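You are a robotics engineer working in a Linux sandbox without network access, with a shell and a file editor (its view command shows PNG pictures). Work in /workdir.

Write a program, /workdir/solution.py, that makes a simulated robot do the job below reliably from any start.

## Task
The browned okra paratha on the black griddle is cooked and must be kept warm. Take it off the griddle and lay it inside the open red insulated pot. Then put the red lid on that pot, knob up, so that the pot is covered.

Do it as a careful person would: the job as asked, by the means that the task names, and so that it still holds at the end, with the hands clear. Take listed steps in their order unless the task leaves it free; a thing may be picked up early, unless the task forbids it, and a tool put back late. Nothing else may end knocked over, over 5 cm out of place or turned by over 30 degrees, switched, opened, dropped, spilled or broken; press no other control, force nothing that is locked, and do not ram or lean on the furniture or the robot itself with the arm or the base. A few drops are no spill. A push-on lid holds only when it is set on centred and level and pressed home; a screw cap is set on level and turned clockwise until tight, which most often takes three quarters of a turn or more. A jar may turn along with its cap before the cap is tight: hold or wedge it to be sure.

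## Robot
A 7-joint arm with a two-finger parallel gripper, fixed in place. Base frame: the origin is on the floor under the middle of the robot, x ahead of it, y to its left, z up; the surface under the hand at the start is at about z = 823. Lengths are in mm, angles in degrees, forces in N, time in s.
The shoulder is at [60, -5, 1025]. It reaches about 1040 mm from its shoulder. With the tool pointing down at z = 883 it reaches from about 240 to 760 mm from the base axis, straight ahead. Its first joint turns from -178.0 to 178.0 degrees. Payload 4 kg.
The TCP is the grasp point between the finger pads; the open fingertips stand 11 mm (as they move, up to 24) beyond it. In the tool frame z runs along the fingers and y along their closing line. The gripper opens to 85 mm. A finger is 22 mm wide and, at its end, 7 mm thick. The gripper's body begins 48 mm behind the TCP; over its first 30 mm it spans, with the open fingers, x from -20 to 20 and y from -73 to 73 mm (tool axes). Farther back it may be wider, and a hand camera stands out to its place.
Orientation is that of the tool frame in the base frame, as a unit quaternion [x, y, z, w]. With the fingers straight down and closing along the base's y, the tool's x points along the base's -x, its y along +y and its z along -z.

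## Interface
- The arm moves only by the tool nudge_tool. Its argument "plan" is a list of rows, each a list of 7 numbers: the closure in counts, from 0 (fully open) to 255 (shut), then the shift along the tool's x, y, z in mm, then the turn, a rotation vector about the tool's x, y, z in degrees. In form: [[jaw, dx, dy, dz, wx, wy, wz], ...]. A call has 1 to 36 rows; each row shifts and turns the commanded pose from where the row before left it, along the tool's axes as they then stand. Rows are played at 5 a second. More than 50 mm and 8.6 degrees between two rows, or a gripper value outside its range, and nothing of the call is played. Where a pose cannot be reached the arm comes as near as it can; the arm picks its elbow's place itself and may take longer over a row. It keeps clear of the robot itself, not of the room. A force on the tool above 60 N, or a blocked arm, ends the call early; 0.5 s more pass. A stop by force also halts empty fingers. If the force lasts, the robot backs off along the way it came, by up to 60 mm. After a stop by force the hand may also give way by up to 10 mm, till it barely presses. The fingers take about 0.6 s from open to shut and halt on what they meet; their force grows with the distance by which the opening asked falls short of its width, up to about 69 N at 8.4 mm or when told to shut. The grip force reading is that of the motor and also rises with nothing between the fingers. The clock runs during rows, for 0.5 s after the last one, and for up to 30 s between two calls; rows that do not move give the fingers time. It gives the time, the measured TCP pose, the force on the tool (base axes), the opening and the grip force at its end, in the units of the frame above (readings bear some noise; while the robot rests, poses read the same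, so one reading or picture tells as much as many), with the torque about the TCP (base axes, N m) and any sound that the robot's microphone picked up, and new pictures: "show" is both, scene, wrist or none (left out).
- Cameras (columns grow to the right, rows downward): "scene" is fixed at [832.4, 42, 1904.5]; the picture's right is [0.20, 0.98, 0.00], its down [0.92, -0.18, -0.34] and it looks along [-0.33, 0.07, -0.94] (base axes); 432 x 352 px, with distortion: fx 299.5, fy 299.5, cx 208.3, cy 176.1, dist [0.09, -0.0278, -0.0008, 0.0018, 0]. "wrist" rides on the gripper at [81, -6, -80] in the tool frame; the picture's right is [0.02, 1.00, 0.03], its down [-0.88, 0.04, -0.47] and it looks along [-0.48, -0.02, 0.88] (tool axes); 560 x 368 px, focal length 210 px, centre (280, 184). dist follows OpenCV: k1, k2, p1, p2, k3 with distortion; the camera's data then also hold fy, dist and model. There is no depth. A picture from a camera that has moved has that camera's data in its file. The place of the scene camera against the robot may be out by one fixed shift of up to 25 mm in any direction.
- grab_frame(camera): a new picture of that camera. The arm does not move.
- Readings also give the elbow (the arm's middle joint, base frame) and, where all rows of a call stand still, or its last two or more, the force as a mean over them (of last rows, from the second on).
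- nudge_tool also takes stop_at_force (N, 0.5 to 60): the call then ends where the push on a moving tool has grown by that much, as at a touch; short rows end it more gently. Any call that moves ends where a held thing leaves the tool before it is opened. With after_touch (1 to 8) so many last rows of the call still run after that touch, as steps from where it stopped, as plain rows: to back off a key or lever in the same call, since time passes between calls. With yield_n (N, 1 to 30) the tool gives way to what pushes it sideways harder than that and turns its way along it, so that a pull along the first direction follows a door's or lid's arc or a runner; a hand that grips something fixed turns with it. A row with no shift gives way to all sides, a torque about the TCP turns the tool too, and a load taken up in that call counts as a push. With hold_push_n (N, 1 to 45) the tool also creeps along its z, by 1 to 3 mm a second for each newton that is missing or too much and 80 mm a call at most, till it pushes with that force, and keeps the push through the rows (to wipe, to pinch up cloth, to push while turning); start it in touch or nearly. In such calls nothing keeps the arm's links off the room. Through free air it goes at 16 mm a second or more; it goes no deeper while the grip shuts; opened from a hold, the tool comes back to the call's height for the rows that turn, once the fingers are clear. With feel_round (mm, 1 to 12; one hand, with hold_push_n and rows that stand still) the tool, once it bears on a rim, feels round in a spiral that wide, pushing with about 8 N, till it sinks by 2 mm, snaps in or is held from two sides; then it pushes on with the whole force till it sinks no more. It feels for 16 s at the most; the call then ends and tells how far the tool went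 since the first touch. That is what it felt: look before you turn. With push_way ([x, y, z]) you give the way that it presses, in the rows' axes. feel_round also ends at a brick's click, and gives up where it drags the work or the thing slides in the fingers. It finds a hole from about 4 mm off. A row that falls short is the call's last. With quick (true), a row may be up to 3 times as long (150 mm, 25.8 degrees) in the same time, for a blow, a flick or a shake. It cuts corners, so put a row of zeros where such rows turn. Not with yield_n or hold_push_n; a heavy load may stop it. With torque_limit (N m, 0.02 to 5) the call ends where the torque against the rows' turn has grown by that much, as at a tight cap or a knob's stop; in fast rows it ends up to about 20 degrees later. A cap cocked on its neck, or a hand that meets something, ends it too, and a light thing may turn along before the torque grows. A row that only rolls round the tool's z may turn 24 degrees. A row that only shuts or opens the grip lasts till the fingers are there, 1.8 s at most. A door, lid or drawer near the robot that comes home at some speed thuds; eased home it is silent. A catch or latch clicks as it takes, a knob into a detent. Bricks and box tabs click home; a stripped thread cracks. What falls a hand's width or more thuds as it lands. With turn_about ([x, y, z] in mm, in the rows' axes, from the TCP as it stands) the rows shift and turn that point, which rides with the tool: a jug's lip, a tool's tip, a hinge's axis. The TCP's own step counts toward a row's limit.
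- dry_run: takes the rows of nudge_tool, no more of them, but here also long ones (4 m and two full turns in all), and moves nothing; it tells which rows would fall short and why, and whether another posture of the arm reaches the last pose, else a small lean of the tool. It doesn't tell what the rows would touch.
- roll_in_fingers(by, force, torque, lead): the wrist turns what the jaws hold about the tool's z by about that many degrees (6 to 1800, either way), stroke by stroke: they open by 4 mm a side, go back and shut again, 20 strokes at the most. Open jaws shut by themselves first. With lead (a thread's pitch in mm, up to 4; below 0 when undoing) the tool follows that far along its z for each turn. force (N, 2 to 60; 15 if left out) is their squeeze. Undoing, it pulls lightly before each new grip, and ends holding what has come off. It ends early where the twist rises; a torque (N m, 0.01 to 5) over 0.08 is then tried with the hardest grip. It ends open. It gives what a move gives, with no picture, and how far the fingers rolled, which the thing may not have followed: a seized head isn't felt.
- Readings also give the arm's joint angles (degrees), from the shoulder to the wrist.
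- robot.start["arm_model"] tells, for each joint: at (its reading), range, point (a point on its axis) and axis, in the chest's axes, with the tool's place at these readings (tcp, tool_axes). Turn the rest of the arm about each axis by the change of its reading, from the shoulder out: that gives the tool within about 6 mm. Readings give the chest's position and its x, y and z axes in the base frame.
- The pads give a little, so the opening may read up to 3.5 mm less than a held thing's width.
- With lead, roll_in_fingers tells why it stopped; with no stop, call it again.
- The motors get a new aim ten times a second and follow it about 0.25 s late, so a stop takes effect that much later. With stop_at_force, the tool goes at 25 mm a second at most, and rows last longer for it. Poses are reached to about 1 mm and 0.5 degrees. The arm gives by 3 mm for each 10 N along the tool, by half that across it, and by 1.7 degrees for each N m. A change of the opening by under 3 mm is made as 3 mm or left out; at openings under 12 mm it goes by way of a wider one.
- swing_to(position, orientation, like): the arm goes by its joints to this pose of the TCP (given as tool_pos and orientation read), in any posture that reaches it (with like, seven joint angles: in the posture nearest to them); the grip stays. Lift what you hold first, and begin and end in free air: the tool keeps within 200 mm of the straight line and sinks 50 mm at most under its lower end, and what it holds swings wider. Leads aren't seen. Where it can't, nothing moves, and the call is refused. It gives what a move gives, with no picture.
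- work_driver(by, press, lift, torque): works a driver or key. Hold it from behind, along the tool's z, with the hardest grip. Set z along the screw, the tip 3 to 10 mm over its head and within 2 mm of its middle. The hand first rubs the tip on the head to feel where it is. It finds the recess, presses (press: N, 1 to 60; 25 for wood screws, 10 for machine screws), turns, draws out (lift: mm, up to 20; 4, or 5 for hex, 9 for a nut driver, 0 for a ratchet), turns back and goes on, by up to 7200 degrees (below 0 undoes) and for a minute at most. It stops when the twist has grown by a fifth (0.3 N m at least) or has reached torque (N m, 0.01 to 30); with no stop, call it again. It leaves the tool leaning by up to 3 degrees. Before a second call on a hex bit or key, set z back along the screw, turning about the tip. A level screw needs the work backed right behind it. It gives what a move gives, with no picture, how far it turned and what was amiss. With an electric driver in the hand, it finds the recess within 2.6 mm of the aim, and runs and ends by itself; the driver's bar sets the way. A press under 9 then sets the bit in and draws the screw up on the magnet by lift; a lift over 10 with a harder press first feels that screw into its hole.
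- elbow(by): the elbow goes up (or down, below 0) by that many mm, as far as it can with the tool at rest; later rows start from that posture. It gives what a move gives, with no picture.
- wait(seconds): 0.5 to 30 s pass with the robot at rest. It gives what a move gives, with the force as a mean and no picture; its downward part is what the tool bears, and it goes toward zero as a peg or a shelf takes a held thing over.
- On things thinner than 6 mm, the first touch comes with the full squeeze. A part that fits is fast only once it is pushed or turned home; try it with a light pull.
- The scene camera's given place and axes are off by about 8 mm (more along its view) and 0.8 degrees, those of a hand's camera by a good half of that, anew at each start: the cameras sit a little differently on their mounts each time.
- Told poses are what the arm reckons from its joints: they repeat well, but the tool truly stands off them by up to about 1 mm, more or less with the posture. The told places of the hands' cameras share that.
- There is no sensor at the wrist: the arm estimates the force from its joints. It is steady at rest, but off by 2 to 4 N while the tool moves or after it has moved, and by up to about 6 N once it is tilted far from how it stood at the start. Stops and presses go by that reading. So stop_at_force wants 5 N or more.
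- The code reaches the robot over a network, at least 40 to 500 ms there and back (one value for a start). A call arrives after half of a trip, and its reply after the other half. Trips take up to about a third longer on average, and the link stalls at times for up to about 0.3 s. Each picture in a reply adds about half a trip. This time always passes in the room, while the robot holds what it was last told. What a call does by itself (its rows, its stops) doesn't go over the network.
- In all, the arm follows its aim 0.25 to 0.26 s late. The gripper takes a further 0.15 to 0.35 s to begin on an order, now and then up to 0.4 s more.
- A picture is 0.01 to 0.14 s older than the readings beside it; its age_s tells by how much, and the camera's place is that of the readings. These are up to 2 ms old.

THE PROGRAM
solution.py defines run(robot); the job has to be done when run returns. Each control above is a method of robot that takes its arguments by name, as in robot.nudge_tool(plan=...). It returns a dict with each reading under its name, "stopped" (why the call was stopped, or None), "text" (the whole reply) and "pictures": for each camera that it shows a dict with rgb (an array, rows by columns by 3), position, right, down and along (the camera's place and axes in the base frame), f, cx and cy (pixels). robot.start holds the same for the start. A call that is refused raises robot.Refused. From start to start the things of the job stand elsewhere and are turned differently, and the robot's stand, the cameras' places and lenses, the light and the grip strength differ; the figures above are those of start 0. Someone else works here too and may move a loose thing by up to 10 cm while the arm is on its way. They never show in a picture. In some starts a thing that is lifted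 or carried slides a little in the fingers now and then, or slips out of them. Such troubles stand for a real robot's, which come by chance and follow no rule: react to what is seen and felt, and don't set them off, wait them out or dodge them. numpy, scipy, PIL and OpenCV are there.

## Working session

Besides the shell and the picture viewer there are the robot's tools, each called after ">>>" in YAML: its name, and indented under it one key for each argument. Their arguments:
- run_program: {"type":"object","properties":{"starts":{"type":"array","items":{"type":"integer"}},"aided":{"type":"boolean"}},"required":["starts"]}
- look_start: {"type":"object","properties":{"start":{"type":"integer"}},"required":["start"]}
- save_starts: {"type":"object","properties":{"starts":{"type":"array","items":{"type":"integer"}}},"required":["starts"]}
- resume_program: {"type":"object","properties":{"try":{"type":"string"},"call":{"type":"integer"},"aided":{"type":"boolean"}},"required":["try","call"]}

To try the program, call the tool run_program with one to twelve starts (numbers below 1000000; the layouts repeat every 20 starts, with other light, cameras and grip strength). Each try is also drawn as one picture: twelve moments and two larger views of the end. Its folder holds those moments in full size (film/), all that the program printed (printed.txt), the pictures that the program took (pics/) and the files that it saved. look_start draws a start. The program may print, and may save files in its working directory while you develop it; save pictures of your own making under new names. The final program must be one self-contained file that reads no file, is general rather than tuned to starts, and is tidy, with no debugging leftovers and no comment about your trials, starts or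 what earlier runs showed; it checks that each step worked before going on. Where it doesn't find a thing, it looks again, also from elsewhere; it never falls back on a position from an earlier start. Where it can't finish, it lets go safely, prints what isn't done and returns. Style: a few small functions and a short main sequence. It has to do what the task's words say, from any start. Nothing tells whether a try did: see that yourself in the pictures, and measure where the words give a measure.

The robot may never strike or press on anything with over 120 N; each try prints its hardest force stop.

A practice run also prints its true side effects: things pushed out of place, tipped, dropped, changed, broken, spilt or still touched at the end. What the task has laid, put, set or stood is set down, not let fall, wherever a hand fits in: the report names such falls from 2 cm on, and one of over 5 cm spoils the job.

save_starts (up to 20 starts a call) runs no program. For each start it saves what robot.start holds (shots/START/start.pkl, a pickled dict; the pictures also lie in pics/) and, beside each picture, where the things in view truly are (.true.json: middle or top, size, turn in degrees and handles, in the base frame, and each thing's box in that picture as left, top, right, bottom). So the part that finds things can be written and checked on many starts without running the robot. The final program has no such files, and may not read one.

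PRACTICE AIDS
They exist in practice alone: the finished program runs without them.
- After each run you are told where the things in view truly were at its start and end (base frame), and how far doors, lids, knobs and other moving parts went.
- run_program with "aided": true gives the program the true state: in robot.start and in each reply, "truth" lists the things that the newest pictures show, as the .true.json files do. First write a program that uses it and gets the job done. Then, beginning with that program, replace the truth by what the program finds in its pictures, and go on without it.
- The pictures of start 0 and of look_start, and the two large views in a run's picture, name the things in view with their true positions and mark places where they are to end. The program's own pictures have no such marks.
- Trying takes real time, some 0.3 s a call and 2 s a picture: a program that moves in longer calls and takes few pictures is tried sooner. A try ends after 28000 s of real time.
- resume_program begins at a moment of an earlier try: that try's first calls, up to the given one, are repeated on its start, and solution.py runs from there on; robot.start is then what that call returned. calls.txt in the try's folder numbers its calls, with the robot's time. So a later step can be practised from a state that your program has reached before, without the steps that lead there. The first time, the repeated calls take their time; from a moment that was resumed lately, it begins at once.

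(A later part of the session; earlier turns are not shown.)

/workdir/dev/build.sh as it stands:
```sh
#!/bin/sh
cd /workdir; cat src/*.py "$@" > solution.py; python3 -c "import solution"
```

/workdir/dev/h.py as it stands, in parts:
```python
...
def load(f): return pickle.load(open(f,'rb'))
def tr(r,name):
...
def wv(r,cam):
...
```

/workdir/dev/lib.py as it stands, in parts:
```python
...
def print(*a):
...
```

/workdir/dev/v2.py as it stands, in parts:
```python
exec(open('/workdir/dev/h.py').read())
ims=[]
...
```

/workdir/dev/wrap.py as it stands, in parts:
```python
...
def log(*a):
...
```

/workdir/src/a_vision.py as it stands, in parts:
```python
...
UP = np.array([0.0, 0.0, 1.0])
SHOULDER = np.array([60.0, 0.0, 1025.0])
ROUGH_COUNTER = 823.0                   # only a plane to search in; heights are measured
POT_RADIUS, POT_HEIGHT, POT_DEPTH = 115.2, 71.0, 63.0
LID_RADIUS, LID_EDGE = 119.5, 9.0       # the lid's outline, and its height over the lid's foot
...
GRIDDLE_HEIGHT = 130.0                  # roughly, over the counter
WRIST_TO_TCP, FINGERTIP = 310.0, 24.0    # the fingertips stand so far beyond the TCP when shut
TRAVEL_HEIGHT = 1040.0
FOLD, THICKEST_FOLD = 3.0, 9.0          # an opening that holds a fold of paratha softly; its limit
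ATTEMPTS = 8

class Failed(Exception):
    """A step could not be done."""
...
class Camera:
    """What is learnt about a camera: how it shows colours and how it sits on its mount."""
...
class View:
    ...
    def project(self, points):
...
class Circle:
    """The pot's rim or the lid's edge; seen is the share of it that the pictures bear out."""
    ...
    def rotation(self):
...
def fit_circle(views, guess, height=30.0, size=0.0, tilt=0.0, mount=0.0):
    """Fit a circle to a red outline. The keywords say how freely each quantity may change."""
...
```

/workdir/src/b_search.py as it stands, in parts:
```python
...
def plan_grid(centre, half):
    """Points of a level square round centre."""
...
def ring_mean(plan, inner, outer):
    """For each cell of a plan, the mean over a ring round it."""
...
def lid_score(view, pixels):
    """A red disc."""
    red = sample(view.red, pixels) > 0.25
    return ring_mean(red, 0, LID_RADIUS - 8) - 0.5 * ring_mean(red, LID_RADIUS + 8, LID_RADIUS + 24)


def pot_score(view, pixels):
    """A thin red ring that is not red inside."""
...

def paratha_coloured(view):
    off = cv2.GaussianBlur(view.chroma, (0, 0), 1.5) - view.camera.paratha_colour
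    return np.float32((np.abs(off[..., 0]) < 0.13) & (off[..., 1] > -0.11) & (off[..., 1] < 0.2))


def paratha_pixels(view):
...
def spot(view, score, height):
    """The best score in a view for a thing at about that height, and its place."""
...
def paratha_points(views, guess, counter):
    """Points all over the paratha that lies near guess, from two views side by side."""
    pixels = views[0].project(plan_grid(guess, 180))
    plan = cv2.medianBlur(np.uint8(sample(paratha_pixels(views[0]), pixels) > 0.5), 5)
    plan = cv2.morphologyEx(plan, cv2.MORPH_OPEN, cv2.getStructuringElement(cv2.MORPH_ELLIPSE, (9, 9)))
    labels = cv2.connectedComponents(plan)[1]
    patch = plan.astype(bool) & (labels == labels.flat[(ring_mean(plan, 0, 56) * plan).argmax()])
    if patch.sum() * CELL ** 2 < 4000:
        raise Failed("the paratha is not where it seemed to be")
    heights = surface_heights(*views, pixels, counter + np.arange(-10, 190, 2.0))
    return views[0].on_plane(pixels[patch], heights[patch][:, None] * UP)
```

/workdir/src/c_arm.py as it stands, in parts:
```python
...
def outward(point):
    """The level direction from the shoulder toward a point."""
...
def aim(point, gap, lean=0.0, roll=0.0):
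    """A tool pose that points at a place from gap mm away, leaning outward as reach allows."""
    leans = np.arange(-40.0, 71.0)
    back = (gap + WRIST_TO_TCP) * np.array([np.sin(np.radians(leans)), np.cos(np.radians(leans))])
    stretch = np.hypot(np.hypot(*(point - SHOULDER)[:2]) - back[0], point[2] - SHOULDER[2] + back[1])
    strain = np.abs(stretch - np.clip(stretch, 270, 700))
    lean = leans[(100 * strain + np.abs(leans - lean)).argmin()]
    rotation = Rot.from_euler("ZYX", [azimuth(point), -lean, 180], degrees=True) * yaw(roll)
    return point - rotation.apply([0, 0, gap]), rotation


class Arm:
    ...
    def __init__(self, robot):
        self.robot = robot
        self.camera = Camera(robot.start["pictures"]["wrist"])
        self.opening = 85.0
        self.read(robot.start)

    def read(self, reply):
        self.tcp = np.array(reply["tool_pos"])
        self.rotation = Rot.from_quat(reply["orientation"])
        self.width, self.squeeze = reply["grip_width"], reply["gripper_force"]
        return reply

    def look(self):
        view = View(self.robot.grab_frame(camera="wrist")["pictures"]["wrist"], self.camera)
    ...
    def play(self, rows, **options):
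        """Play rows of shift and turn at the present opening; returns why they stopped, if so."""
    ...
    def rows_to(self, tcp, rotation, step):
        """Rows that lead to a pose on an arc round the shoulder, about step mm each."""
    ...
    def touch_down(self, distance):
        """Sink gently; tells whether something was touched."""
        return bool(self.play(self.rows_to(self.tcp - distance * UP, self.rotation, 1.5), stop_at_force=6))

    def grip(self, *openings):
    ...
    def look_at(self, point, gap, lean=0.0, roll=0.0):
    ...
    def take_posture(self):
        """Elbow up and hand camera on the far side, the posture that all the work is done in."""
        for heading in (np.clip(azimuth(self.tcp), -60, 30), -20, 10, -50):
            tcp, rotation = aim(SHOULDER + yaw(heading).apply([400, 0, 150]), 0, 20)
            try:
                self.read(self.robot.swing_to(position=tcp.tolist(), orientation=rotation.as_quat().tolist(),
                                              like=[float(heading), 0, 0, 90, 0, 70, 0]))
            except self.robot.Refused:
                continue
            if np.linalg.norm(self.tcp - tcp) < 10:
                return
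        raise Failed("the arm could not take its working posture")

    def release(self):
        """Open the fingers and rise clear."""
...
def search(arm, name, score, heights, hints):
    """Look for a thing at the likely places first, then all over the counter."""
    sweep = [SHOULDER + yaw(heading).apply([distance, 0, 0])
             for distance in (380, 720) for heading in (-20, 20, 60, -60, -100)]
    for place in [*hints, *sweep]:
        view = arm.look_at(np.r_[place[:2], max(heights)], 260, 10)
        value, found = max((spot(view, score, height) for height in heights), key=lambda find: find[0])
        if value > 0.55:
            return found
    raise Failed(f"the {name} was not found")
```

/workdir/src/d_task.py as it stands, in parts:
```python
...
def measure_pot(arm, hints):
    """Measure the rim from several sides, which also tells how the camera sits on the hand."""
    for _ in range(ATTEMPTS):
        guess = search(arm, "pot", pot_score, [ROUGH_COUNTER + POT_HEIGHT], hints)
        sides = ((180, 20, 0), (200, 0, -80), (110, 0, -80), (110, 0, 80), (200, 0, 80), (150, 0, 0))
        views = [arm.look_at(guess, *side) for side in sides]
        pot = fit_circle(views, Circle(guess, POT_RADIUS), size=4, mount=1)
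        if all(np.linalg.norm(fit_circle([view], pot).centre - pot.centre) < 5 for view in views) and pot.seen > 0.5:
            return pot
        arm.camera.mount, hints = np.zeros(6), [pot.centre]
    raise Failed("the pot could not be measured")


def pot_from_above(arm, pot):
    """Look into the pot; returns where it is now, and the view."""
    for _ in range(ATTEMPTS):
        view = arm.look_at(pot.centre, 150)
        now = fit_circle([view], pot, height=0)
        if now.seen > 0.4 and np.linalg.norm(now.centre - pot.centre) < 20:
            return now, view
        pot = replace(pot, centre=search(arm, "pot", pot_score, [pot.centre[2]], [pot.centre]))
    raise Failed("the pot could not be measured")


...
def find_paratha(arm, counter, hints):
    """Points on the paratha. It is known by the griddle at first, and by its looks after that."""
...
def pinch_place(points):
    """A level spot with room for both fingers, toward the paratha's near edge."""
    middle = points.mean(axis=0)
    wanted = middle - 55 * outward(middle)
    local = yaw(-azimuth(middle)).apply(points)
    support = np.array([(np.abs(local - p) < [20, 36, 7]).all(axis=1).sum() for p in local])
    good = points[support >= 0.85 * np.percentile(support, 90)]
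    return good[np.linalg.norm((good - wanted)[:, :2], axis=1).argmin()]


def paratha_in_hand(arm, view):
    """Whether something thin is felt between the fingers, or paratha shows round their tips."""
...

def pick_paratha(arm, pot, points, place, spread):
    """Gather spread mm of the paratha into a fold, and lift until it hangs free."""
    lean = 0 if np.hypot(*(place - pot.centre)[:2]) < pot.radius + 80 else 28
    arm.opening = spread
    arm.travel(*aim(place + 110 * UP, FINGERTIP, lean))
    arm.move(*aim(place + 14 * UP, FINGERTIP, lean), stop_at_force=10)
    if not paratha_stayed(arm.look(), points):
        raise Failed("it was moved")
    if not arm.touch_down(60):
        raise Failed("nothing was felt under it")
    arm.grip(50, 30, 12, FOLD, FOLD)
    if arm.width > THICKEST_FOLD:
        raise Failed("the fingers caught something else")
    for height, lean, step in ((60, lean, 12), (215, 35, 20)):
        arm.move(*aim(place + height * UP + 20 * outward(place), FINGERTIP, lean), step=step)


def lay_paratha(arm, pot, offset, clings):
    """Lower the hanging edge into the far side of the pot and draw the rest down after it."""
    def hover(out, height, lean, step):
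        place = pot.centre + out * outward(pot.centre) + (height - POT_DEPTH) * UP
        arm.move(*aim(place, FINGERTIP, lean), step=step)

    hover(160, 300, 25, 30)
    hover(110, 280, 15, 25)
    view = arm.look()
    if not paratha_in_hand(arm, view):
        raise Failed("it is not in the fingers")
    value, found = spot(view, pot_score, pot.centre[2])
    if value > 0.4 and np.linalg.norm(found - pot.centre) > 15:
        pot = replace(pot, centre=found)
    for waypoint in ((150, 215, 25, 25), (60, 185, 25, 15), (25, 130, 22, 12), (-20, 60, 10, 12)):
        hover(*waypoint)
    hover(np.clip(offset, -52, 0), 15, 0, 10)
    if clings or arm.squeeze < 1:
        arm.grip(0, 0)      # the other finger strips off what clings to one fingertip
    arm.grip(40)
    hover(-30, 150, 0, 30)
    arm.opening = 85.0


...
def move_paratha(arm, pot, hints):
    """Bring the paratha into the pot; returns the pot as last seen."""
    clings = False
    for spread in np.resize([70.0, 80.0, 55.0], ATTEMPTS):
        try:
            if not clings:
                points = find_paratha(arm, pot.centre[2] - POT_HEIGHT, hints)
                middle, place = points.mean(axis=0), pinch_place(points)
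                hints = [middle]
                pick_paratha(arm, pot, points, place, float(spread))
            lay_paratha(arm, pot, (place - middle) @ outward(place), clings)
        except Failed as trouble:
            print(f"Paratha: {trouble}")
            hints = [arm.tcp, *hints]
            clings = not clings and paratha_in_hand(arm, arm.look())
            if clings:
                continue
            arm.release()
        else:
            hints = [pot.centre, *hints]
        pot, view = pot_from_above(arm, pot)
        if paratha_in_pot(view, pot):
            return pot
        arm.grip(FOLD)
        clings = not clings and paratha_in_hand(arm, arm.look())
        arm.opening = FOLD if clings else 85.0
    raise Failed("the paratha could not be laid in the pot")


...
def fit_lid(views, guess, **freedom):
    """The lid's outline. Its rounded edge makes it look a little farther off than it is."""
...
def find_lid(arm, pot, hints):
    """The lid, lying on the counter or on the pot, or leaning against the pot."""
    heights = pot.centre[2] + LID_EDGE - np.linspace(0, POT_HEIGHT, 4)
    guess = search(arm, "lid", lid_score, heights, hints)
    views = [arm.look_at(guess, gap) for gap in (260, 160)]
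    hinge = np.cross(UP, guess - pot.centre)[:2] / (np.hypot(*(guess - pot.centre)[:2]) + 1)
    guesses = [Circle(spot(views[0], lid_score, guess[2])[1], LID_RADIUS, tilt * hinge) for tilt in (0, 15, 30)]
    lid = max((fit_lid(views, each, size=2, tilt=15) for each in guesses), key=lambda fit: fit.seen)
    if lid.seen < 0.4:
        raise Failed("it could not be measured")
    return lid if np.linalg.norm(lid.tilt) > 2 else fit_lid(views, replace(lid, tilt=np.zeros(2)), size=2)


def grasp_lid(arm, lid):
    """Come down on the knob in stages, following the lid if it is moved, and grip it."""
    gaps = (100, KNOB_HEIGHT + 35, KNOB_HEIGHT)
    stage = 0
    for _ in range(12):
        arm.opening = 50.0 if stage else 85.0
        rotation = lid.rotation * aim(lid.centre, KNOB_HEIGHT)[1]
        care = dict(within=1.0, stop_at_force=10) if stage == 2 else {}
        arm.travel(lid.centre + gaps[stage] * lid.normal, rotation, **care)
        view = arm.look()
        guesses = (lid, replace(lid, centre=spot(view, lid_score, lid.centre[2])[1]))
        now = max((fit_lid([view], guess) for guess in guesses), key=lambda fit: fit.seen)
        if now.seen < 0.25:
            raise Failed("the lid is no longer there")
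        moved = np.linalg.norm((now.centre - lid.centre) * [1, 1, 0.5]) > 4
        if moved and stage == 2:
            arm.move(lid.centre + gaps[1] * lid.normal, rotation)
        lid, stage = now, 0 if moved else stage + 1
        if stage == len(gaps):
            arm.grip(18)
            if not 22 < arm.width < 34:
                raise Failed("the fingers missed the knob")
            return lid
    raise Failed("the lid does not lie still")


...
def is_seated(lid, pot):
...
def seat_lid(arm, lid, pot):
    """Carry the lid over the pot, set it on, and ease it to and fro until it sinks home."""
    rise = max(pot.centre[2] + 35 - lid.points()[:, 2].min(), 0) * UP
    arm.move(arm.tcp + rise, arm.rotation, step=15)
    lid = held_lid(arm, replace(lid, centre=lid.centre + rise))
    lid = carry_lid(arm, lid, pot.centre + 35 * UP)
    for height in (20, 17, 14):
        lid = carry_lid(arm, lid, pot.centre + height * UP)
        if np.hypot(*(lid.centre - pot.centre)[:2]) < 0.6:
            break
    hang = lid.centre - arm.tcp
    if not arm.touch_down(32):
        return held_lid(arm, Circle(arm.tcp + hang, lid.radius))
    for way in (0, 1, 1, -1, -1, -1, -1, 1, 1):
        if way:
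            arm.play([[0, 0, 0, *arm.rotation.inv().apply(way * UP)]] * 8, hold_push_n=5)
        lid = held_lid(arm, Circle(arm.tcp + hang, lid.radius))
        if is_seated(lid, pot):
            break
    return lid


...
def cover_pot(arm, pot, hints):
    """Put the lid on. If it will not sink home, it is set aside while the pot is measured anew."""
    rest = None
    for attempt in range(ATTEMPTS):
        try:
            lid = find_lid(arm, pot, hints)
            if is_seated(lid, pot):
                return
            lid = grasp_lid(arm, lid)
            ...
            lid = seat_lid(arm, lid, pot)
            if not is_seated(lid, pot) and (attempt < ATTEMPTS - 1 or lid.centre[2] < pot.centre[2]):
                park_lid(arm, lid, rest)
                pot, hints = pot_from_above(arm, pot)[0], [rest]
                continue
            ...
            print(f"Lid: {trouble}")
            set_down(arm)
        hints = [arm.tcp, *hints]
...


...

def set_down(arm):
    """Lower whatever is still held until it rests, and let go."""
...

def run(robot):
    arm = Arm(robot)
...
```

>>> run_program:
  starts: [141,142,143,144,146,114,116,118,119]
  aided: true

```text
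start 141: the program ran to its end; ended at 103 s after 74 calls; force stops 0; side effects: none; picture: runs/025_start141/film.png
truly, at the start (base frame, mm): okra paratha middle [916.0, 148.0, 951.0]; casserole top [301.0, -13.0, 826.0], turned -91.0 degrees; casserole lid middle [334.0, 386.0, 837.0], turned 82.0 degrees; insulated bread casserole middle [301.0, -13.0, 854.0], turned -91.0 degrees; steel turner middle [518.0, 319.0, 826.0], turned -87.0 degrees
truly, at the end (base frame, mm): casserole lid middle [301.0, -14.0, 900.0], turned 24.0 degrees; insulated bread casserole middle [301.0, -13.0, 854.0], turned -91.0 degrees; steel flour plate middle [617.0, -63.0, 839.0], turned -91.0 degrees; steel turner middle [518.0, 319.0, 826.0], turned -87.0 degrees
truly, parts that move: right burner knob turns from 0 (shut) to 170 (open) degrees: 0 at the start, 0 to 0 on the way, 0 at the end; left burner knob turns from 0 (shut) to 170 (open) degrees: 0 at the start, 0 to 0 on the way, 0 at the end; lighter plunger slides from 0 (shut) to 14 (open) mm: -0 at the start, -0 to -0 on the way, -0 at the end
Done: the paratha is in the pot and the lid is on.

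start 142: the program ran to its end; ended at 259 s after 135 calls; force stops 0; side effects: none; picture: runs/025_start142/film.png
truly, at the start (base frame, mm): okra paratha middle [884.0, -154.0, 951.0]; casserole top [297.0, -327.0, 826.0], turned -117.0 degrees; casserole lid middle [304.0, 162.0, 837.0], turned -75.0 degrees; insulated bread casserole middle [297.0, -327.0, 854.0], turned -117.0 degrees; steel flour plate middle [586.0, -368.0, 839.0], turned -90.0 degrees; steel turner middle [479.0, 5.0, 826.0], turned -88.0 degrees
truly, at the end (base frame, mm): casserole lid middle [310.0, -341.0, 900.0], turned -163.0 degrees; steel flour plate middle [586.0, -368.0, 839.0], turned -90.0 degrees; steel turner middle [479.0, 5.0, 826.0], turned -88.0 degrees; top utensil drawer middle [402.0, -275.0, 679.0], slid to 0.0 (shut 0.0, open 475.0)
truly, parts that move: top utensil drawer slides from 0 (shut) to 475 (open) mm: 0 at the start, 0 to 0 on the way, 0 at the end; right burner knob turns from 0 (shut) to 170 (open) degrees: 0 at the start, 0 to 0 on the way, 0 at the end; left burner knob turns from 0 (shut) to 170 (open) degrees: 0 at the start, 0 to 0 on the way, 0 at the end; lighter plunger slides from 0 (shut) to 14 (open) mm: -0 at the start, -0 to -0 on the way, -0 at the end; right pan cupboard door turns from 0 (shut) to 108 (open) degrees: 0 at the start, 0 to 0 on the way, 0 at the end
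Done: the paratha is in the pot and the lid is on.

start 143: the program ran to its end; ended at 210 s after 148 calls; force stops 0; side effects: none; picture: runs/025_start143/film.png
truly, at the start (base frame, mm): okra paratha middle [917.0, -50.0, 958.0]; casserole top [330.0, -80.0, 833.0], turned -63.0 degrees; casserole lid middle [273.0, 324.0, 844.0], turned -173.0 degrees; insulated bread casserole middle [330.0, -80.0, 861.0], turned -63.0 degrees; steel turner middle [523.0, 68.0, 833.0], turned -87.0 degrees; left burner knob middle [720.0, 255.0, 900.0], turned to 0.0 degrees (shut 0.0, open 170.0)
truly, at the end (base frame, mm): casserole lid middle [330.0, -80.0, 907.0], turned 121.0 degrees; insulated bread casserole middle [330.0, -79.0, 861.0], turned -84.0 degrees; steel turner middle [523.0, 68.0, 833.0], turned -87.0 degrees; steel flour plate middle [637.0, -287.0, 846.0], turned -85.0 degrees
truly, parts that move: left burner knob turns from 0 (shut) to 170 (open) degrees: 0 at the start, 0 to 0 on the way, 0 at the end; lighter plunger slides from 0 (shut) to 14 (open) mm: -0 at the start, -0 to -0 on the way, -0 at the end; right burner knob turns from 0 (shut) to 170 (open) degrees: 0 at the start, 0 to 0 on the way, 0 at the end
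Done: the paratha is in the pot and the lid is on.

start 144: the program ran to its end; ended at 209 s after 148 calls; force stops 0; side effects: none; picture: runs/025_start144/film.png
truly, at the start (base frame, mm): okra paratha middle [888.0, -147.0, 957.0]; casserole top [333.0, -289.0, 833.0], turned -14.0 degrees; casserole lid middle [313.0, 112.0, 843.0], turned -95.0 degrees; insulated bread casserole middle [333.0, -289.0, 860.0], turned -14.0 degrees; steel turner middle [489.0, 29.0, 833.0], turned -86.0 degrees; right burner knob middle [717.0, -157.0, 899.0], turned to 0.0 degrees (shut 0.0, open 170.0); steel flour plate middle [592.0, -363.0, 845.0], turned -90.0 degrees
truly, at the end (base frame, mm): casserole lid middle [338.0, -283.0, 906.0], turned -155.0 degrees; steel flour plate middle [592.0, -363.0, 845.0], turned -90.0 degrees; steel turner middle [489.0, 29.0, 833.0], turned -86.0 degrees; top utensil drawer middle [407.0, -271.0, 686.0], slid to 0.0 (shut 0.0, open 475.0); right burner knob middle [717.0, -157.0, 899.0], turned to 0.0 degrees (shut 0.0, open 170.0)
truly, parts that move: right burner knob turns from 0 (shut) to 170 (open) degrees: 0 at the start, 0 to 0 on the way, 0 at the end; top utensil drawer slides from 0 (shut) to 475 (open) mm: 0 at the start, 0 to 0 on the way, 0 at the end; left burner knob turns from 0 (shut) to 170 (open) degrees: 0 at the start, 0 to 0 on the way, 0 at the end; lighter plunger slides from 0 (shut) to 14 (open) mm: -0 at the start, -0 to -0 on the way, -0 at the end
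Done: the paratha is in the pot and the lid is on.

start 146: the program ran to its end; ended at 195 s after 135 calls; force stops 0; side effects: none; picture: runs/025_start146/film.png
truly, at the start (base frame, mm): okra paratha middle [887.0, -194.0, 954.0]; casserole top [285.0, -261.0, 829.0], turned 178.0 degrees; casserole lid middle [273.0, 88.0, 840.0], turned -90.0 degrees; insulated bread casserole middle [285.0, -261.0, 857.0], turned 178.0 degrees; steel turner middle [520.0, -49.0, 829.0], turned -138.0 degrees; left burner knob middle [722.0, 128.0, 896.0], turned to 0.0 degrees (shut 0.0, open 170.0); lighter plunger middle [552.0, 330.0, 832.0], slid to -0.0 (shut 0.0, open 14.0); right burner knob middle [716.0, -200.0, 896.0], turned to 0.0 degrees (shut 0.0, open 170.0)
truly, at the end (base frame, mm): casserole lid middle [287.0, -259.0, 903.0], turned -161.0 degrees; insulated bread casserole middle [287.0, -259.0, 857.0], turned 178.0 degrees; steel turner middle [520.0, -49.0, 829.0], turned -138.0 degrees; steel flour plate middle [586.0, -403.0, 842.0], turned -91.0 degrees
truly, parts that move: left burner knob turns from 0 (shut) to 170 (open) degrees: 0 at the start, 0 to 0 on the way, 0 at the end; lighter plunger slides from 0 (shut) to 14 (open) mm: -0 at the start, -0 to -0 on the way, -0 at the end; right burner knob turns from 0 (shut) to 170 (open) degrees: 0 at the start, 0 to 0 on the way, 0 at the end
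Done: the paratha is in the pot and the lid is on.

start 114: the program ran to its end; ended at 148 s after 111 calls; force stops 0; side effects: none; picture: runs/025_start114/film.png
truly, at the start (base frame, mm): okra paratha middle [870.0, -250.0, 957.0]; casserole top [270.0, -384.0, 832.0], turned 83.0 degrees; casserole lid middle [323.0, 70.0, 843.0], turned -82.0 degrees; insulated bread casserole middle [270.0, -384.0, 860.0], turned 83.0 degrees; steel turner middle [539.0, -63.0, 832.0], turned -142.0 degrees
truly, at the end (base frame, mm): casserole lid middle [269.0, -384.0, 906.0], turned -160.0 degrees; insulated bread casserole middle [269.0, -384.0, 860.0], turned 83.0 degrees; steel flour plate middle [555.0, -437.0, 845.0], turned -95.0 degrees; steel turner middle [539.0, -63.0, 832.0], turned -142.0 degrees
truly, parts that move: right burner knob turns from 0 (shut) to 170 (open) degrees: 0 at the start, 0 to 0 on the way, 0 at the end; left burner knob turns from 0 (shut) to 170 (open) degrees: 0 at the start, 0 to 0 on the way, 0 at the end; lighter plunger slides from 0 (shut) to 14 (open) mm: -0 at the start, -0 to -0 on the way, -0 at the end
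Lid: test: the held thing left the tool
Done: the paratha is in the pot and the lid is on.

start 116: the program ran to its end; ended at 197 s after 142 calls; force stops 0; side effects: none; picture: runs/025_start116/film.png
truly, at the start (base frame, mm): okra paratha middle [501.0, -790.0, 952.0]; casserole top [21.0, -405.0, 828.0], turned -63.0 degrees; casserole lid middle [332.0, -145.0, 838.0], turned -128.0 degrees; insulated bread casserole middle [21.0, -405.0, 855.0], turned -63.0 degrees; steel turner middle [360.0, -434.0, 828.0], turned -138.0 degrees
truly, at the end (base frame, mm): casserole lid middle [22.0, -405.0, 901.0], turned 158.0 degrees; insulated bread casserole middle [22.0, -405.0, 855.0], turned -63.0 degrees; steel turner middle [360.0, -434.0, 828.0], turned -138.0 degrees; steel flour plate middle [145.0, -702.0, 840.0], turned -139.0 degrees
truly, parts that move: right burner knob turns from 0 (shut) to 170 (open) degrees: 0 at the start, 0 to 0 on the way, 0 at the end; left burner knob turns from 0 (shut) to 170 (open) degrees: 0 at the start, 0 to 0 on the way, 0 at the end; lighter plunger slides from 0 (shut) to 14 (open) mm: -0 at the start, -0 to -0 on the way, -0 at the end
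Paratha: test: the held thing left the tool
Paratha: it is not in the fingers
Lid: stopped in row 7: the held thing left the tool; the commanded pose is now the measured one
Lid: test: the held thing left the tool
Done: the paratha is in the pot and the lid is on.

start 118: the program ran to its end; ended at 181 s after 148 calls; force stops 0; side effects: none; picture: runs/025_start118/film.png
truly, at the start (base frame, mm): okra paratha middle [914.0, -95.0, 959.0]; casserole top [316.0, -278.0, 834.0], turned -42.0 degrees; casserole lid middle [341.0, 117.0, 845.0], turned -84.0 degrees; insulated bread casserole middle [316.0, -278.0, 862.0], turned -42.0 degrees
truly, at the end (base frame, mm): casserole lid middle [315.0, -277.0, 908.0], turned -130.0 degrees; steel flour plate middle [608.0, -296.0, 847.0], turned -92.0 degrees; steel turner middle [557.0, 20.0, 834.0], turned -138.0 degrees
truly, parts that move: right burner knob turns from 0 (shut) to 170 (open) degrees: 0 at the start, 0 to 0 on the way, 0 at the end; left burner knob turns from 0 (shut) to 170 (open) degrees: 0 at the start, 0 to 0 on the way, 0 at the end
Paratha: test: the held thing left the tool
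Paratha: it is not in the fingers
Lid: test: the held thing left the tool
Lid: stopped in row 7: the held thing left the tool; the commanded pose is now the measured one
Done: the paratha is in the pot and the lid is on.

start 119: the program ran to its end; ended at 322 s after 175 calls; force stops 0; side effects: none; picture: runs/025_start119/film.png
truly, at the start (base frame, mm): okra paratha middle [879.0, -178.0, 951.0]; casserole top [281.0, -273.0, 826.0], turned 101.0 degrees; casserole lid middle [319.0, 325.0, 837.0], turned -87.0 degrees; insulated bread casserole middle [281.0, -273.0, 854.0], turned 101.0 degrees; steel turner middle [444.0, -37.0, 826.0], turned -50.0 degrees
truly, at the end (base frame, mm): casserole lid middle [280.0, -272.0, 900.0], turned -170.0 degrees; steel turner middle [444.0, -37.0, 826.0], turned -50.0 degrees; steel flour plate middle [574.0, -381.0, 839.0], turned -92.0 degrees
truly, parts that move: right burner knob turns from 0 (shut) to 170 (open) degrees: 0 at the start, 0 to 0 on the way, 0 at the end; left burner knob turns from 0 (shut) to 170 (open) degrees: 0 at the start, 0 to 0 on the way, 0 at the end; lighter plunger slides from 0 (shut) to 14 (open) mm: -0 at the start, -0 to -0 on the way, -0 at the end
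Paratha: test: the held thing left the tool
Lid: test: the held thing left the tool
Lid: stopped in row 6: the held thing left the tool; the commanded pose is now the measured one
Done: the paratha is in the pot and the lid is on.
```

```bash
cd /workdir && python3 dev/summ.py 025 | grep -v FAILED | sed "s/ fz[-0-9.]*//g; s/knob [^ ]*/k/g; s/'//g" | cut -c1-330; python3 -c "
import cv2;i=cv2.imread('pics/a.png');cv2.imwrite('pics/a.png',cv2.resize(i,None,fx=.7,fy=.7,interpolation=cv2.INTER_AREA))"; for s in 142 143 144 146; do grep -A1 'paratha_in_hand' runs/025_start$s/log.txt | grep spot | head -1; done
```

```text
start114 pinch 2.4/11.6 held:True(2.0, 11.1) inpot:True [-1 -4  2] top+11 k 
     k twists 8
start116 pinch 2.4/11.4 
     held:True(2.4, 0.0) held:False(2.4, 0.2) 
     inpot:False [  -6 -168   -3] top+10 held:False(2.9, 0.1) pinch 2.4/7.6 held:True(2.4, 6.1) inpot:True [-7 -3  6] top+26 k 
     k 
     k twists 0
start118 pinch 2.9/7.6 held:True(2.9, 7.3) 
     held:True(3.6, 0.1) held:False(3.6, 0.1) 
     inpot:False [ 106 -133   -2] top+43 held:False(2.9, 0.1) pinch 2.9/11.5 held:True(2.9, 10.4) inpot:True [-5  7  3] top+21 k 
     k 
     k twists 2
start119 pinch 3.5/6.4 
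     held:True(3.2, 2.1) held:True(3.2, 2.8) inpot:True [ 3 -8  4] top+25 k 
     k k 
     k twists 10
start141 pinch 2.9/10.0 held:True(2.5, 7.5) inpot:True [5 4 2] top+23 k twists 0
start142 pinch 2.1/12.5 held:True(2.1, 12.1) inpot:True [ 2 -6  2] top+17 k k twists 8
start143 pinch 3.2/5.7 held:True(3.2, 4.9) inpot:True [ 3 -9  3] top+16 k k twists 15
start144 pinch 2.9/5.7 held:True(2.9, 7.1) inpot:False [ 27  43 101] top+214 held:True(1.9, 0.0) held:True(1.9, 0.1) inpot:True [12  7  6] top+19 k k twists 8
start146 pinch 2.4/11.1 held:True(2.4, 10.0) inpot:True [-1 -5  2] top+11 k k twists 8
  ## spot pot_score 0.43 [ 296.  -326.   887.4]
  ## spot pot_score 0.45 [328.  -86.  893.3]
  ## spot pot_score 0.69 [ 332. -290.  894.]
  ## spot pot_score 0.40 [ 284.  -262.   890.5]
```

View /workdir/pics/a.png

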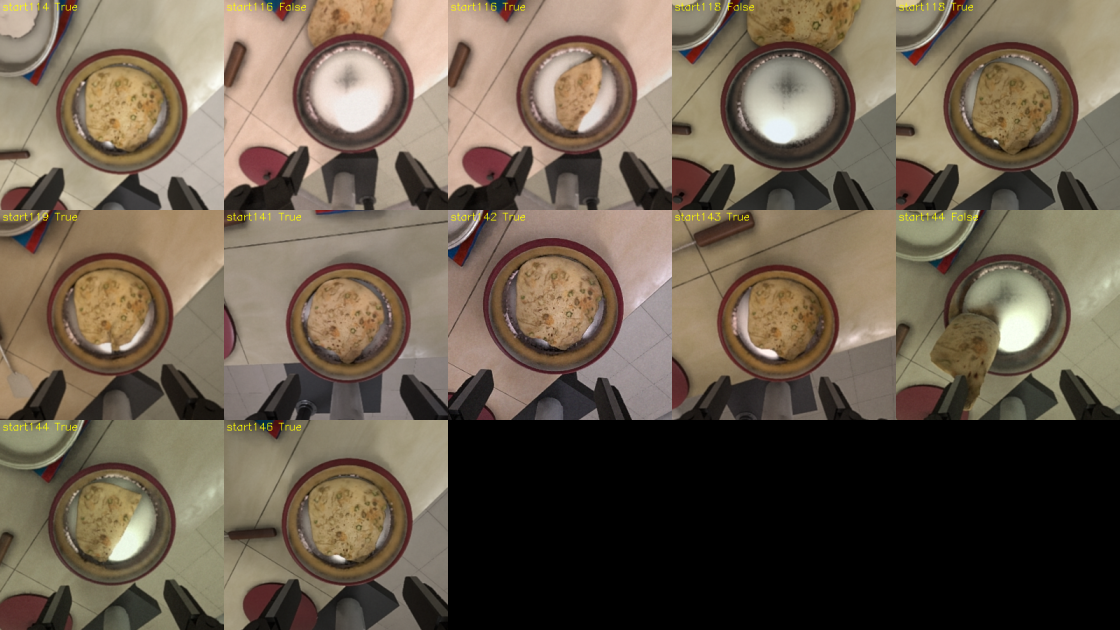

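```bash
cd /workdir && cat > dev/tw.py <<'E'
exec(open('/workdir/dev/h.py').read())
import re
for d in sys.argv[1:]:
    L=open(f'runs/{d}/log.txt').read().split('\n'); print(d)
    for i,l in enumerate(L):
        if 'pot_from_above' in l: print('  pot',l[20:42], re.search('<ole.*',[x for x in L[:i] if '<ole' in x][-1])[0])
        if 'hold_push' in l or ("'stop_at_force': 6" in l and float(re.search(r' w (\S+)',l)[1])<30):
            if 'pic' not in L[i+1]: continue
            g=lambda k:(re.search('<%s (.*?)>'%k,L[i+1]) or ['',''])[1]
            print('  ','T' if 'hold' in l else 'D',re.search(r' f (\[.*?\])',l)[1],g('lid'),'|',g('ole'),'|',L[i+2][13:].split('seen')[0].replace('  ',' '))
E
python3 dev/tw.py 025_start143 | tail -10;  python3 dev/tw.py 025_start114 025_start119
```

```text
   T [-0.4, -1.3, 2.0] [349  10 908] t6 y143.0 | [330 -80 861] t0 y-63.0 |  [349.4  9.7 897.1] r119.4 tilt[-6.4 1.3] 
  pot  [330.3 -79.2 893.3] r <ole [330 -80 861] t0 y-63.0>
   D [-3.1, -1.5, -1.7] [330 -80 914] t0 y126.0 | [330 -80 861] t0 y-63.0 |  [330.8 -79.6 902.2] r119.4 tilt[-0.  0.3] 
   T [-2.0, -0.9, 1.6] [330 -80 914] t0 y133.0 | [331 -79 861] t0 y-63.0 |  [330.7 -80. 902.3] r119.4 tilt[ 0.1 -0. ] 
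   T [-2.3, -0.8, 3.4] [330 -81 913] t1 y140.0 | [331 -79 861] t0 y-57.0 |  [330.6 -79.9 902.2] r119.4 tilt[ 0.3 -0.2] 
   T [-2.1, -1.3, 3.7] [330 -80 912] t1 y134.0 | [330 -80 861] t0 y-63.0 |  [330.7 -79.4 900.7] r119.4 tilt[ 0.4 -0.1] 
   T [-2.4, -0.2, 3.2] [330 -80 911] t0 y128.0 | [330 -79 861] t0 y-70.0 |  [330.6 -79. 900.1] r119.4 tilt[0.3 0. ] 
   T [-3.2, 0.1, 1.8] [330 -80 911] t0 y121.0 | [330 -79 861] t0 y-77.0 |  [330.6 -79.3 899.3] r119.4 tilt[0.2 0. ] 
   T [-4.1, -0.9, 2.5] [330 -79 910] t0 y114.0 | [330 -79 861] t0 y-84.0 |  [330.8 -79. 898.9] r119.4 tilt[0.2 0.1] 
   T [-2.8, -1.1, 4.0] [330 -80 907] t0 y121.0 | [330 -79 861] t0 y-84.0 |  [330.7 -79.9 895.3] r119.4 tilt[-0.  0.2] 
025_start114
  pot  [ 270.4 -383.3  893.6 <ole [ 270 -384  860] t0 y83.0>
   D [0.6, -0.4, -2.3] [ 269 -383  913] t0 y-159.0 | [ 270 -384  860] t0 y83.0 |  [ 269.7 -383.8 903.6] r118.4 tilt[0. 0.1] 
   T [-0.3, -0.8, 2.7] [ 270 -384  913] t1 y-152.0 | [ 272 -385  860] t0 y87.0 |  [ 270.6 -384.2 903.5] r118.4 tilt[-0.1 -0.5] 
   T [-1.1, -1.1, 4.8] [ 270 -384  913] t1 y-144.0 | [ 274 -385  860] t0 y89.0 |  [ 270.9 -384.1 903.2] r118.4 tilt[-0.1 -0.6] 
   T [-2.0, -0.6, 1.8] [ 269 -382  912] t1 y-151.0 | [ 274 -384  860] t0 y89.0 |  [ 270.2 -382.5 903.3] r118.4 tilt[-0.3 -0.9] 
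   T [0.8, -0.9, 3.3] [ 270 -383  911] t2 y-159.0 | [ 273 -383  860] t0 y85.0 |  [ 271.2 -383.2 901.8] r118.4 tilt[ 0.1 -1.5] 
   T [1.6, -1.1, 0.4] [ 270 -384  909] t2 y-167.0 | [ 271 -384  860] t0 y84.0 |  [ 271. -384.2 900.2] r118.4 tilt[-0.5 -1.8] 
   T [0.2, 0.0, 3.4] [ 270 -383  909] t2 y-175.0 | [ 270 -383  860] t0 y78.0 |  [ 269.9 -383.9 899.5] r118.4 tilt[-0.5 -1.3] 
   T [-0.6, 1.5, 1.6] [ 269 -383  907] t0 y-167.0 | [ 269 -383  860] t0 y78.0 |  [ 269.7 -383.4 897.4] r118.4 tilt[ 0.2 -0.3] 
   T [0.4, 0.3, 2.0] [ 269 -384  906] t0 y-160.0 | [ 269 -384  860] t0 y82.0 |  [ 269.8 -383.9 897.1] r118.4 tilt[ 0.2 -0.1] 
025_start119
  pot  [ 280.5 -273.   887.4 <ole [ 281 -273  854] t0 y101.0>
   D [0.9, -0.8, -1.4] [ 280 -272  900] t0 y167.0 | [ 280 -273  854] t0 y101.0 |  [ 280.3 -272.3 891.5] r118.0 tilt[-0.1 0. ] 
   T [0.5, -0.7, 3.7] [ 280 -272  900] t0 y174.0 | [ 280 -272  854] t0 y102.0 |  [ 280.3 -272.4 891.5] r118.0 tilt[-0.  0.1] 
   T [0.2, -0.2, 2.2] [ 279 -271  900] t0 y-178.0 | [ 279 -271  854] t0 y110.0 |  [ 280. -271.8 891.6] r118.0 tilt[0. 0.1] 
   T [0.3, -0.1, 2.9] [ 280 -273  900] t0 y175.0 | [ 280 -272  854] t0 y108.0 |  [ 280.4 -273.  891.4] r118.0 tilt[-0.1 -0. ] 
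   T [0.2, 0.0, 4.8] [ 280 -272  900] t0 y167.0 | [ 280 -272  854] t0 y105.0 |  [ 280.4 -272.9 891.3] r118.0 tilt[-0.1 0. ] 
   T [0.1, -0.6, 2.6] [ 280 -272  900] t0 y159.0 | [ 280 -272  854] t0 y97.0 |  [ 280.2 -272.9 891.5] r118.0 tilt[-0.2 0. ] 
   T [-0.3, -0.5, 4.5] [ 280 -272  900] t0 y152.0 | [ 280 -272  854] t0 y89.0 |  [ 280.3 -272.7 891.4] r118.0 tilt[-0.1 -0. ] 
   T [0.1, -1.0, 2.7] [ 280 -272  900] t0 y159.0 | [ 280 -272  854] t0 y90.0 |  [ 280. -272.5 891.4] r118.0 tilt[-0.1 0. ] 
   T [1.2, -0.6, 3.8] [ 280 -272  900] t0 y166.0 | [ 280 -272  854] t0 y94.0 |  [ 280.3 -272.2 891.2] r118.0 tilt[-0.1 0. ] 
  pot  [ 279.2 -270.5  887.4 <ole [ 279 -271  854] t0 y94.0>
   D [0.1, 0.6, -2.0] [ 279 -271  907] t0 y174.0 | [ 279 -271  854] t0 y94.0 |  [ 279.3 -270.7 897.3] r119.4 tilt[-0.1 0. ] 
   T [-0.3, 0.6, -1.5] [ 280 -271  905] t1 y-179.0 | [ 280 -271  854] t0 y95.0 |  [ 279.2 -270.7 895.5] r119.4 tilt[-0.5 -0.3] 
   T [-1.5, 1.3, 3.1] [ 280 -272  900] t0 y-170.0 | [ 280 -272  854] t0 y95.0 |  [ 279.5 -271.9 890.1] r119.4 tilt[-0.1 0. ] 
```

```bash
cd /workdir && cat > dev/seat.py <<'E'
import glob,re,sys,numpy as np
np.set_printoptions(precision=1,suppress=True,linewidth=200)
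out={}
for d in sorted(sum((glob.glob(f'runs/{r}_*') for r in sys.argv[1:]),[])):
    L=open(d+'/log.txt').read().split('\n'); seen={}
    for i,l in enumerate(L):
        m=re.search(r'<ole \[(.*?)\]',l)
        if m: pz=int(m[1].split()[2])
        m=re.search(r'<lid \[(.*?)\]',l)
        if m: lz=int(m[1].split()[2])
        m=re.search(r' w (\S+)',l)
        if m: w=float(m[1])
        m=re.search(r'## pot_from_above  \[(.*?)\] r(\S+)',l)
        if m: P=float(m[1].split()[2]); pr=float(m[2])
        if 'is_seated' in l and 'fit_lid' in L[i-1]:
            m=re.search(r'\[(.*?)\] r(\S+)',L[i-1]); z=float(m[1].split()[2])
            seen[(w<30,lz-pz)]=(z-P,float(m[2]),pr,P-pz,z-lz)
    for k,v in seen.items(): out.setdefault(k,[]).append(v)
for k in sorted(out):
    a=np.array(out[k]); print(k,len(a),'mean',a.mean(0),'sd',a.std(0),'range %.1f %.1f'%(a[:,0].min(),a[:,0].max()))
    if len(a)>15:
        for cols in ([1],[1,2]):
            A=np.c_[a[:,cols],np.ones(len(a))]; c=np.linalg.lstsq(A,a[:,0],rcond=None)[0]; print('    fit',c,'res %.2f'%(a[:,0]-A@c).std())
E
python3 dev/seat.py 017 018 019 025
```

```text
(False, 46) 36 mean [  0.8 119.5 115.4  33.4 -11.7] sd [1.4 0.7 0.4 1.2 2.1] range -3.0 3.5
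    fit [ -1.8 220.5] res 0.64
    fit [-1.6  1.7 -1.8] res 0.19
(True, 46) 29 mean [  2.  119.6 115.4  33.2 -10.8] sd [1.1 0.7 0.4 1.2 1.8] range -0.9 3.5
    fit [ -1.2 140.2] res 0.67
    fit [ -0.8   1.7 -94. ] res 0.28
(True, 47) 7 mean [  3.1 119.1 115.5  33.6 -10.3] sd [0.8 0.5 0.3 1.4 1.1] range 1.7 4.3
(True, 48) 6 mean [  3.8 119.2 115.3  33.7 -10.4] sd [0.9 0.5 0.3 0.7 0.7] range 2.7 5.1
(True, 49) 3 mean [  6.1 118.6 115.6  32.2 -10.7] sd [0.6 0.6 0.  1.2 0.8] range 5.6 6.9
(True, 50) 3 mean [  5.4 119.9 115.3  33.1 -11.5] sd [0.6 0.4 0.4 0.6 0.4] range 4.5 6.0
(True, 51) 8 mean [  7.2 119.4 115.3  32.7 -11.1] sd [1.4 0.7 0.6 1.  2.2] range 3.7 8.6
(True, 52) 9 mean [  8.7 119.4 115.5  33.2 -10.1] sd [0.9 0.5 0.4 0.9 0.9] range 6.5 9.7
(True, 53) 20 mean [  8.8 119.4 115.3  33.2 -11. ] sd [1.2 0.8 0.5 1.3 2. ] range 5.9 10.7
    fit [ -1.4 170.5] res 0.68
    fit [ -0.9   1.6 -65.3] res 0.29
(True, 54) 5 mean [  9.7 119.5 115.5  33.6 -10.8] sd [0.6 0.3 0.1 0.7 0.6] range 8.6 10.2
(True, 56) 1 mean [ 12.8 119.4 115.6  32.3 -10.9] sd [0. 0. 0. 0. 0.] range 12.8 12.8
```

```bash
cd /workdir && cat > dev/ed.py <<'E'
def sub(p,a,b):
    s=open(p).read(); assert s.count(a)==1,(p,a); open(p,'w').write(s.replace(a,b))
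def cut(p,a,b,new):
    s=open(p).read(); i=s.index(a); j=s.index(b,i); open(p,'w').write(s[:i]+new+s[j:])
E
python3 - <<'E'
exec(open('dev/ed.py').read())
p='src/d_task.py'
cut(p,'    guesses = [Circle(spot(views[0]','def grasp_lid','''    level = Circle(spot(views[0], lid_score, guess[2])[1], pot.radius * LID_RADIUS / POT_RADIUS)
    fits = [fit_lid(views, replace(level, tilt=angle * hinge), tilt=15) for angle in (0, 15, 30)]
    lid = max(fits, key=lambda fit: fit.seen)
    if lid.seen < 0.4:
        raise Failed("it could not be measured")
    return lid if np.linalg.norm(lid.tilt) > 2 else fit_lid(views, Circle(lid.centre, lid.radius))


''')
sub(p,'(0, 1, 1, -1, -1, -1, -1, 1, 1)','(0, 1, 1, -1, -1, -1, 1, 1, -1, -1, 1)')
sub(p,'def lay_paratha(arm, pot, offset, clings):','def lay_paratha(arm, pot, offset):')
sub(p,'@ outward(place), clings)','@ outward(place))')
cut(p,'    hover(np.clip(offset','    hover(-30, 150','''    offset = np.clip(offset, -52, 0)
    hover(offset, 15, 0, 10)
    arm.grip(40)
    hover(offset, 60, 0, 15)
    arm.grip(0, 0, 40)      # shutting the empty fingers strips off what clings to one of them
''')
sub(p,'[70.0, 80.0, 55.0]','[55.0, 72.0, 80.0]')
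E
cat > dev/ps.py <<'E'
exec(open('/workdir/dev/h.py').read())
o=[]
for d in sorted(glob.glob('runs/019_*')+glob.glob('runs/025_*')+glob.glob('runs/017_*')):
    L=open(d+'/log.txt').read().split('\n'); cam=Camera(load(d+'/r000.pkl')['pictures']['wrist']); P=np.array(tr(load(d+'/r000.pkl'),'insulated bread casserole')['centre'])+33*UP
    i=next(i for i,l in enumerate(L) if 'paratha_in_hand' in l and 'spot pot' in L[i+1])
    v=wv(load(d+'/r%03d.pkl'%int(L[i-1].split()[0])),cam)
    g=plan_grid(P,400); s=pot_score(v,v.project(g)); r=np.linalg.norm(g-P,axis=2)
    o.append('%.2f/%.2f/%.2f'%(s[r<15].max(),s[(r>30)&(r<130)].max(),s[r>130].max()))
print(*o)
E
python3 dev/ps.py
```

```text
Traceback (most recent call last):
  File "/workdir/dev/ps.py", line 5, in <module>
    i=next(i for i,l in enumerate(L) if 'paratha_in_hand' in l and 'spot pot' in L[i+1])
StopIteration
```

```bash
cd /workdir && sed -i "s/+glob.glob('runs\/017_\*')//" dev/ps.py && python3 dev/ps.py
```

```text
0.61/0.28/0.17 0.54/0.19/0.21 0.49/0.20/0.22 0.48/0.16/0.19 0.47/0.14/0.21 0.40/0.11/0.18 0.39/0.17/0.19 0.54/0.21/0.17 0.52/0.25/0.22 0.46/0.13/0.17 0.44/0.12/0.18 0.51/0.23/0.27 0.53/0.17/0.21 0.56/0.15/0.20 0.54/0.20/0.21 0.56/0.15/0.17 0.46/0.21/0.27 0.42/0.17/0.25 0.48/0.20/0.16 0.70/0.15/0.20 0.40/0.17/0.20
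```

```bash
cd /workdir && python3 - <<'E'
exec(open('dev/ed.py').read())
p='src/b_search.py'
sub(p,'''def paratha_coloured(view):
''','''def paratha_coloured(view):
    """Pixels that have the colour that the paratha showed on the griddle."""
    if view.camera.paratha_colour is None:
        return np.zeros_like(view.bright)
''')
sub(p,'''    return ring_mean(red, 0, LID_RADIUS - 8) - 0.5 * ring_mean(red, LID_RADIUS + 8, LID_RADIUS + 24)
''','''    beyond = ring_mean(red, LID_RADIUS + 8, LID_RADIUS + 24)
    return ring_mean(red, 0, LID_RADIUS - 8) - 0.5 * beyond
''')
sub(p,'''    plan = cv2.morphologyEx(plan, cv2.MORPH_OPEN, cv2.getStructuringElement(cv2.MORPH_ELLIPSE, (9, 9)))
''','''    disc = cv2.getStructuringElement(cv2.MORPH_ELLIPSE, (9, 9))
    plan = cv2.morphologyEx(plan, cv2.MORPH_OPEN, disc)
''')
p='src/c_arm.py'
cut(p,'    back = (gap + WRIST','    strain =','''    back = (gap + WRIST_TO_TCP) * np.sin(np.radians(leans))
    rise = (gap + WRIST_TO_TCP) * np.cos(np.radians(leans))
    x, y, z = point - SHOULDER
    stretch = np.hypot(np.hypot(x, y) - back, z + rise)
''')
sub(p,'''        return bool(self.play(self.rows_to(self.tcp - distance * UP, self.rotation, 1.5), stop_at_force=6))
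''','''        rows = self.rows_to(self.tcp - distance * UP, self.rotation, 1.5)
        return bool(self.play(rows, stop_at_force=6))
''')
sub(p,'''                self.read(self.robot.swing_to(position=tcp.tolist(), orientation=rotation.as_quat().tolist(),
''','''                self.read(self.robot.swing_to(position=tcp.tolist(),
                                              orientation=rotation.as_quat().tolist(),
''')
sub(p,'''        self.opening = 85.0


def search''','''        self.opening = 85.0

    def set_down(self):
        """Lower whatever may still be held until it rests, and let go."""
        if self.width > self.opening + 4 or self.opening <= FOLD:
            self.touch_down(self.tcp[2] - ROUGH_COUNTER)
        self.release()


def search''')
sub(p,'''        value, found = max((spot(view, score, height) for height in heights), key=lambda find: find[0])
''','''        finds = [spot(view, score, height) for height in heights]
        value, found = max(finds, key=lambda find: find[0])
''')
p='src/d_task.py'
cut(p,'    for _ in range(ATTEMPTS):\n        guess = search(arm, "pot"','            return pot\n','''    sides = ((180, 20, 0), (200, 0, -80), (110, 0, -80), (110, 0, 80), (200, 0, 80), (150, 0, 0))
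    for _ in range(ATTEMPTS):
        guess = search(arm, "pot", pot_score, [ROUGH_COUNTER + POT_HEIGHT], hints)
        views = [arm.look_at(guess, gap, lean, roll) for gap, lean, roll in sides]
        pot = fit_circle(views, Circle(guess, POT_RADIUS), size=4, mount=1)
        scatter = max(np.linalg.norm(fit_circle([view], pot).centre - pot.centre) for view in views)
        if scatter < 5 and pot.seen > 0.5:
''')
sub(p,'value > 0.4 and np.linalg.norm(found','value > 0.32 and np.linalg.norm(found')
sub(p,'''def pick_paratha(arm, pot, points, place, spread):
    """Gather spread mm of the paratha into a fold, and lift until it hangs free."""
''','''def pick_paratha(arm, pot, points, spread):
    """Gather spread mm into a fold and lift it; returns how far outward of its middle it is held."""
    place = pinch_place(points)
'''.replace("how far outward of its middle it is held","how far beyond its middle it is held"))
sub(p,'''FINGERTIP, lean), step=step)


def lay_paratha''','''FINGERTIP, lean), step=step)
    if not paratha_in_hand(arm, arm.look()):
        raise Failed("it did not come up")
    return (place - points.mean(axis=0)) @ outward(place)


def lay_paratha''')
sub(p,'wanted = middle - 55 * outward(middle)','wanted = middle + PINCH_OFFSET * outward(middle)')
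cut(p,'    clings = False\n','        except Failed as trouble:\n            print(f"Paratha','''    clings, offset = False, PINCH_OFFSET
    for spread in np.resize([55.0, 72.0, 80.0], ATTEMPTS).tolist():
        try:
            if not clings:
                points = find_paratha(arm, pot.centre[2] - POT_HEIGHT, hints)
                hints = [points.mean(axis=0)]
                offset = pick_paratha(arm, pot, points, spread)
            lay_paratha(arm, pot, offset)
            hints = [pot.centre, *hints]
''')
sub(p,'''        else:
            hints = [pot.centre, *hints]
''','')
cut(p,'def set_down(arm):','def run(robot)','')
s=open(p).read().replace('set_down(arm)','arm.set_down()'); open(p,'w').write(s)
sub(p,'''            if not is_seated(lid, pot) and (attempt < ATTEMPTS - 1 or lid.centre[2] < pot.centre[2]):
''','''            leave_on = attempt == ATTEMPTS - 1 and np.linalg.norm(lid.centre - pot.centre) < 12
            if not (is_seated(lid, pot) or leave_on):
''')
p='src/a_vision.py'
sub(p,'''WRIST_TO_TCP, FINGERTIP = 310.0, 24.0    #''','''WRIST_TO_TCP, FINGERTIP = 310.0, 24.0   #''')
sub(p,'ATTEMPTS = 8','''PINCH_OFFSET = -55.0                    # the paratha is taken on the robot's side of its middle
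ATTEMPTS = 8''')
E
dev/build.sh; awk 'length>100{print FILENAME":"FNR": "length}' solution.py; python3 -m pyflakes solution.py 2>&1 | head; wc -l solution.py; dev/build.sh dev/wrap.py
```

```text
python3.13: No module named pyflakes
737 solution.py
```

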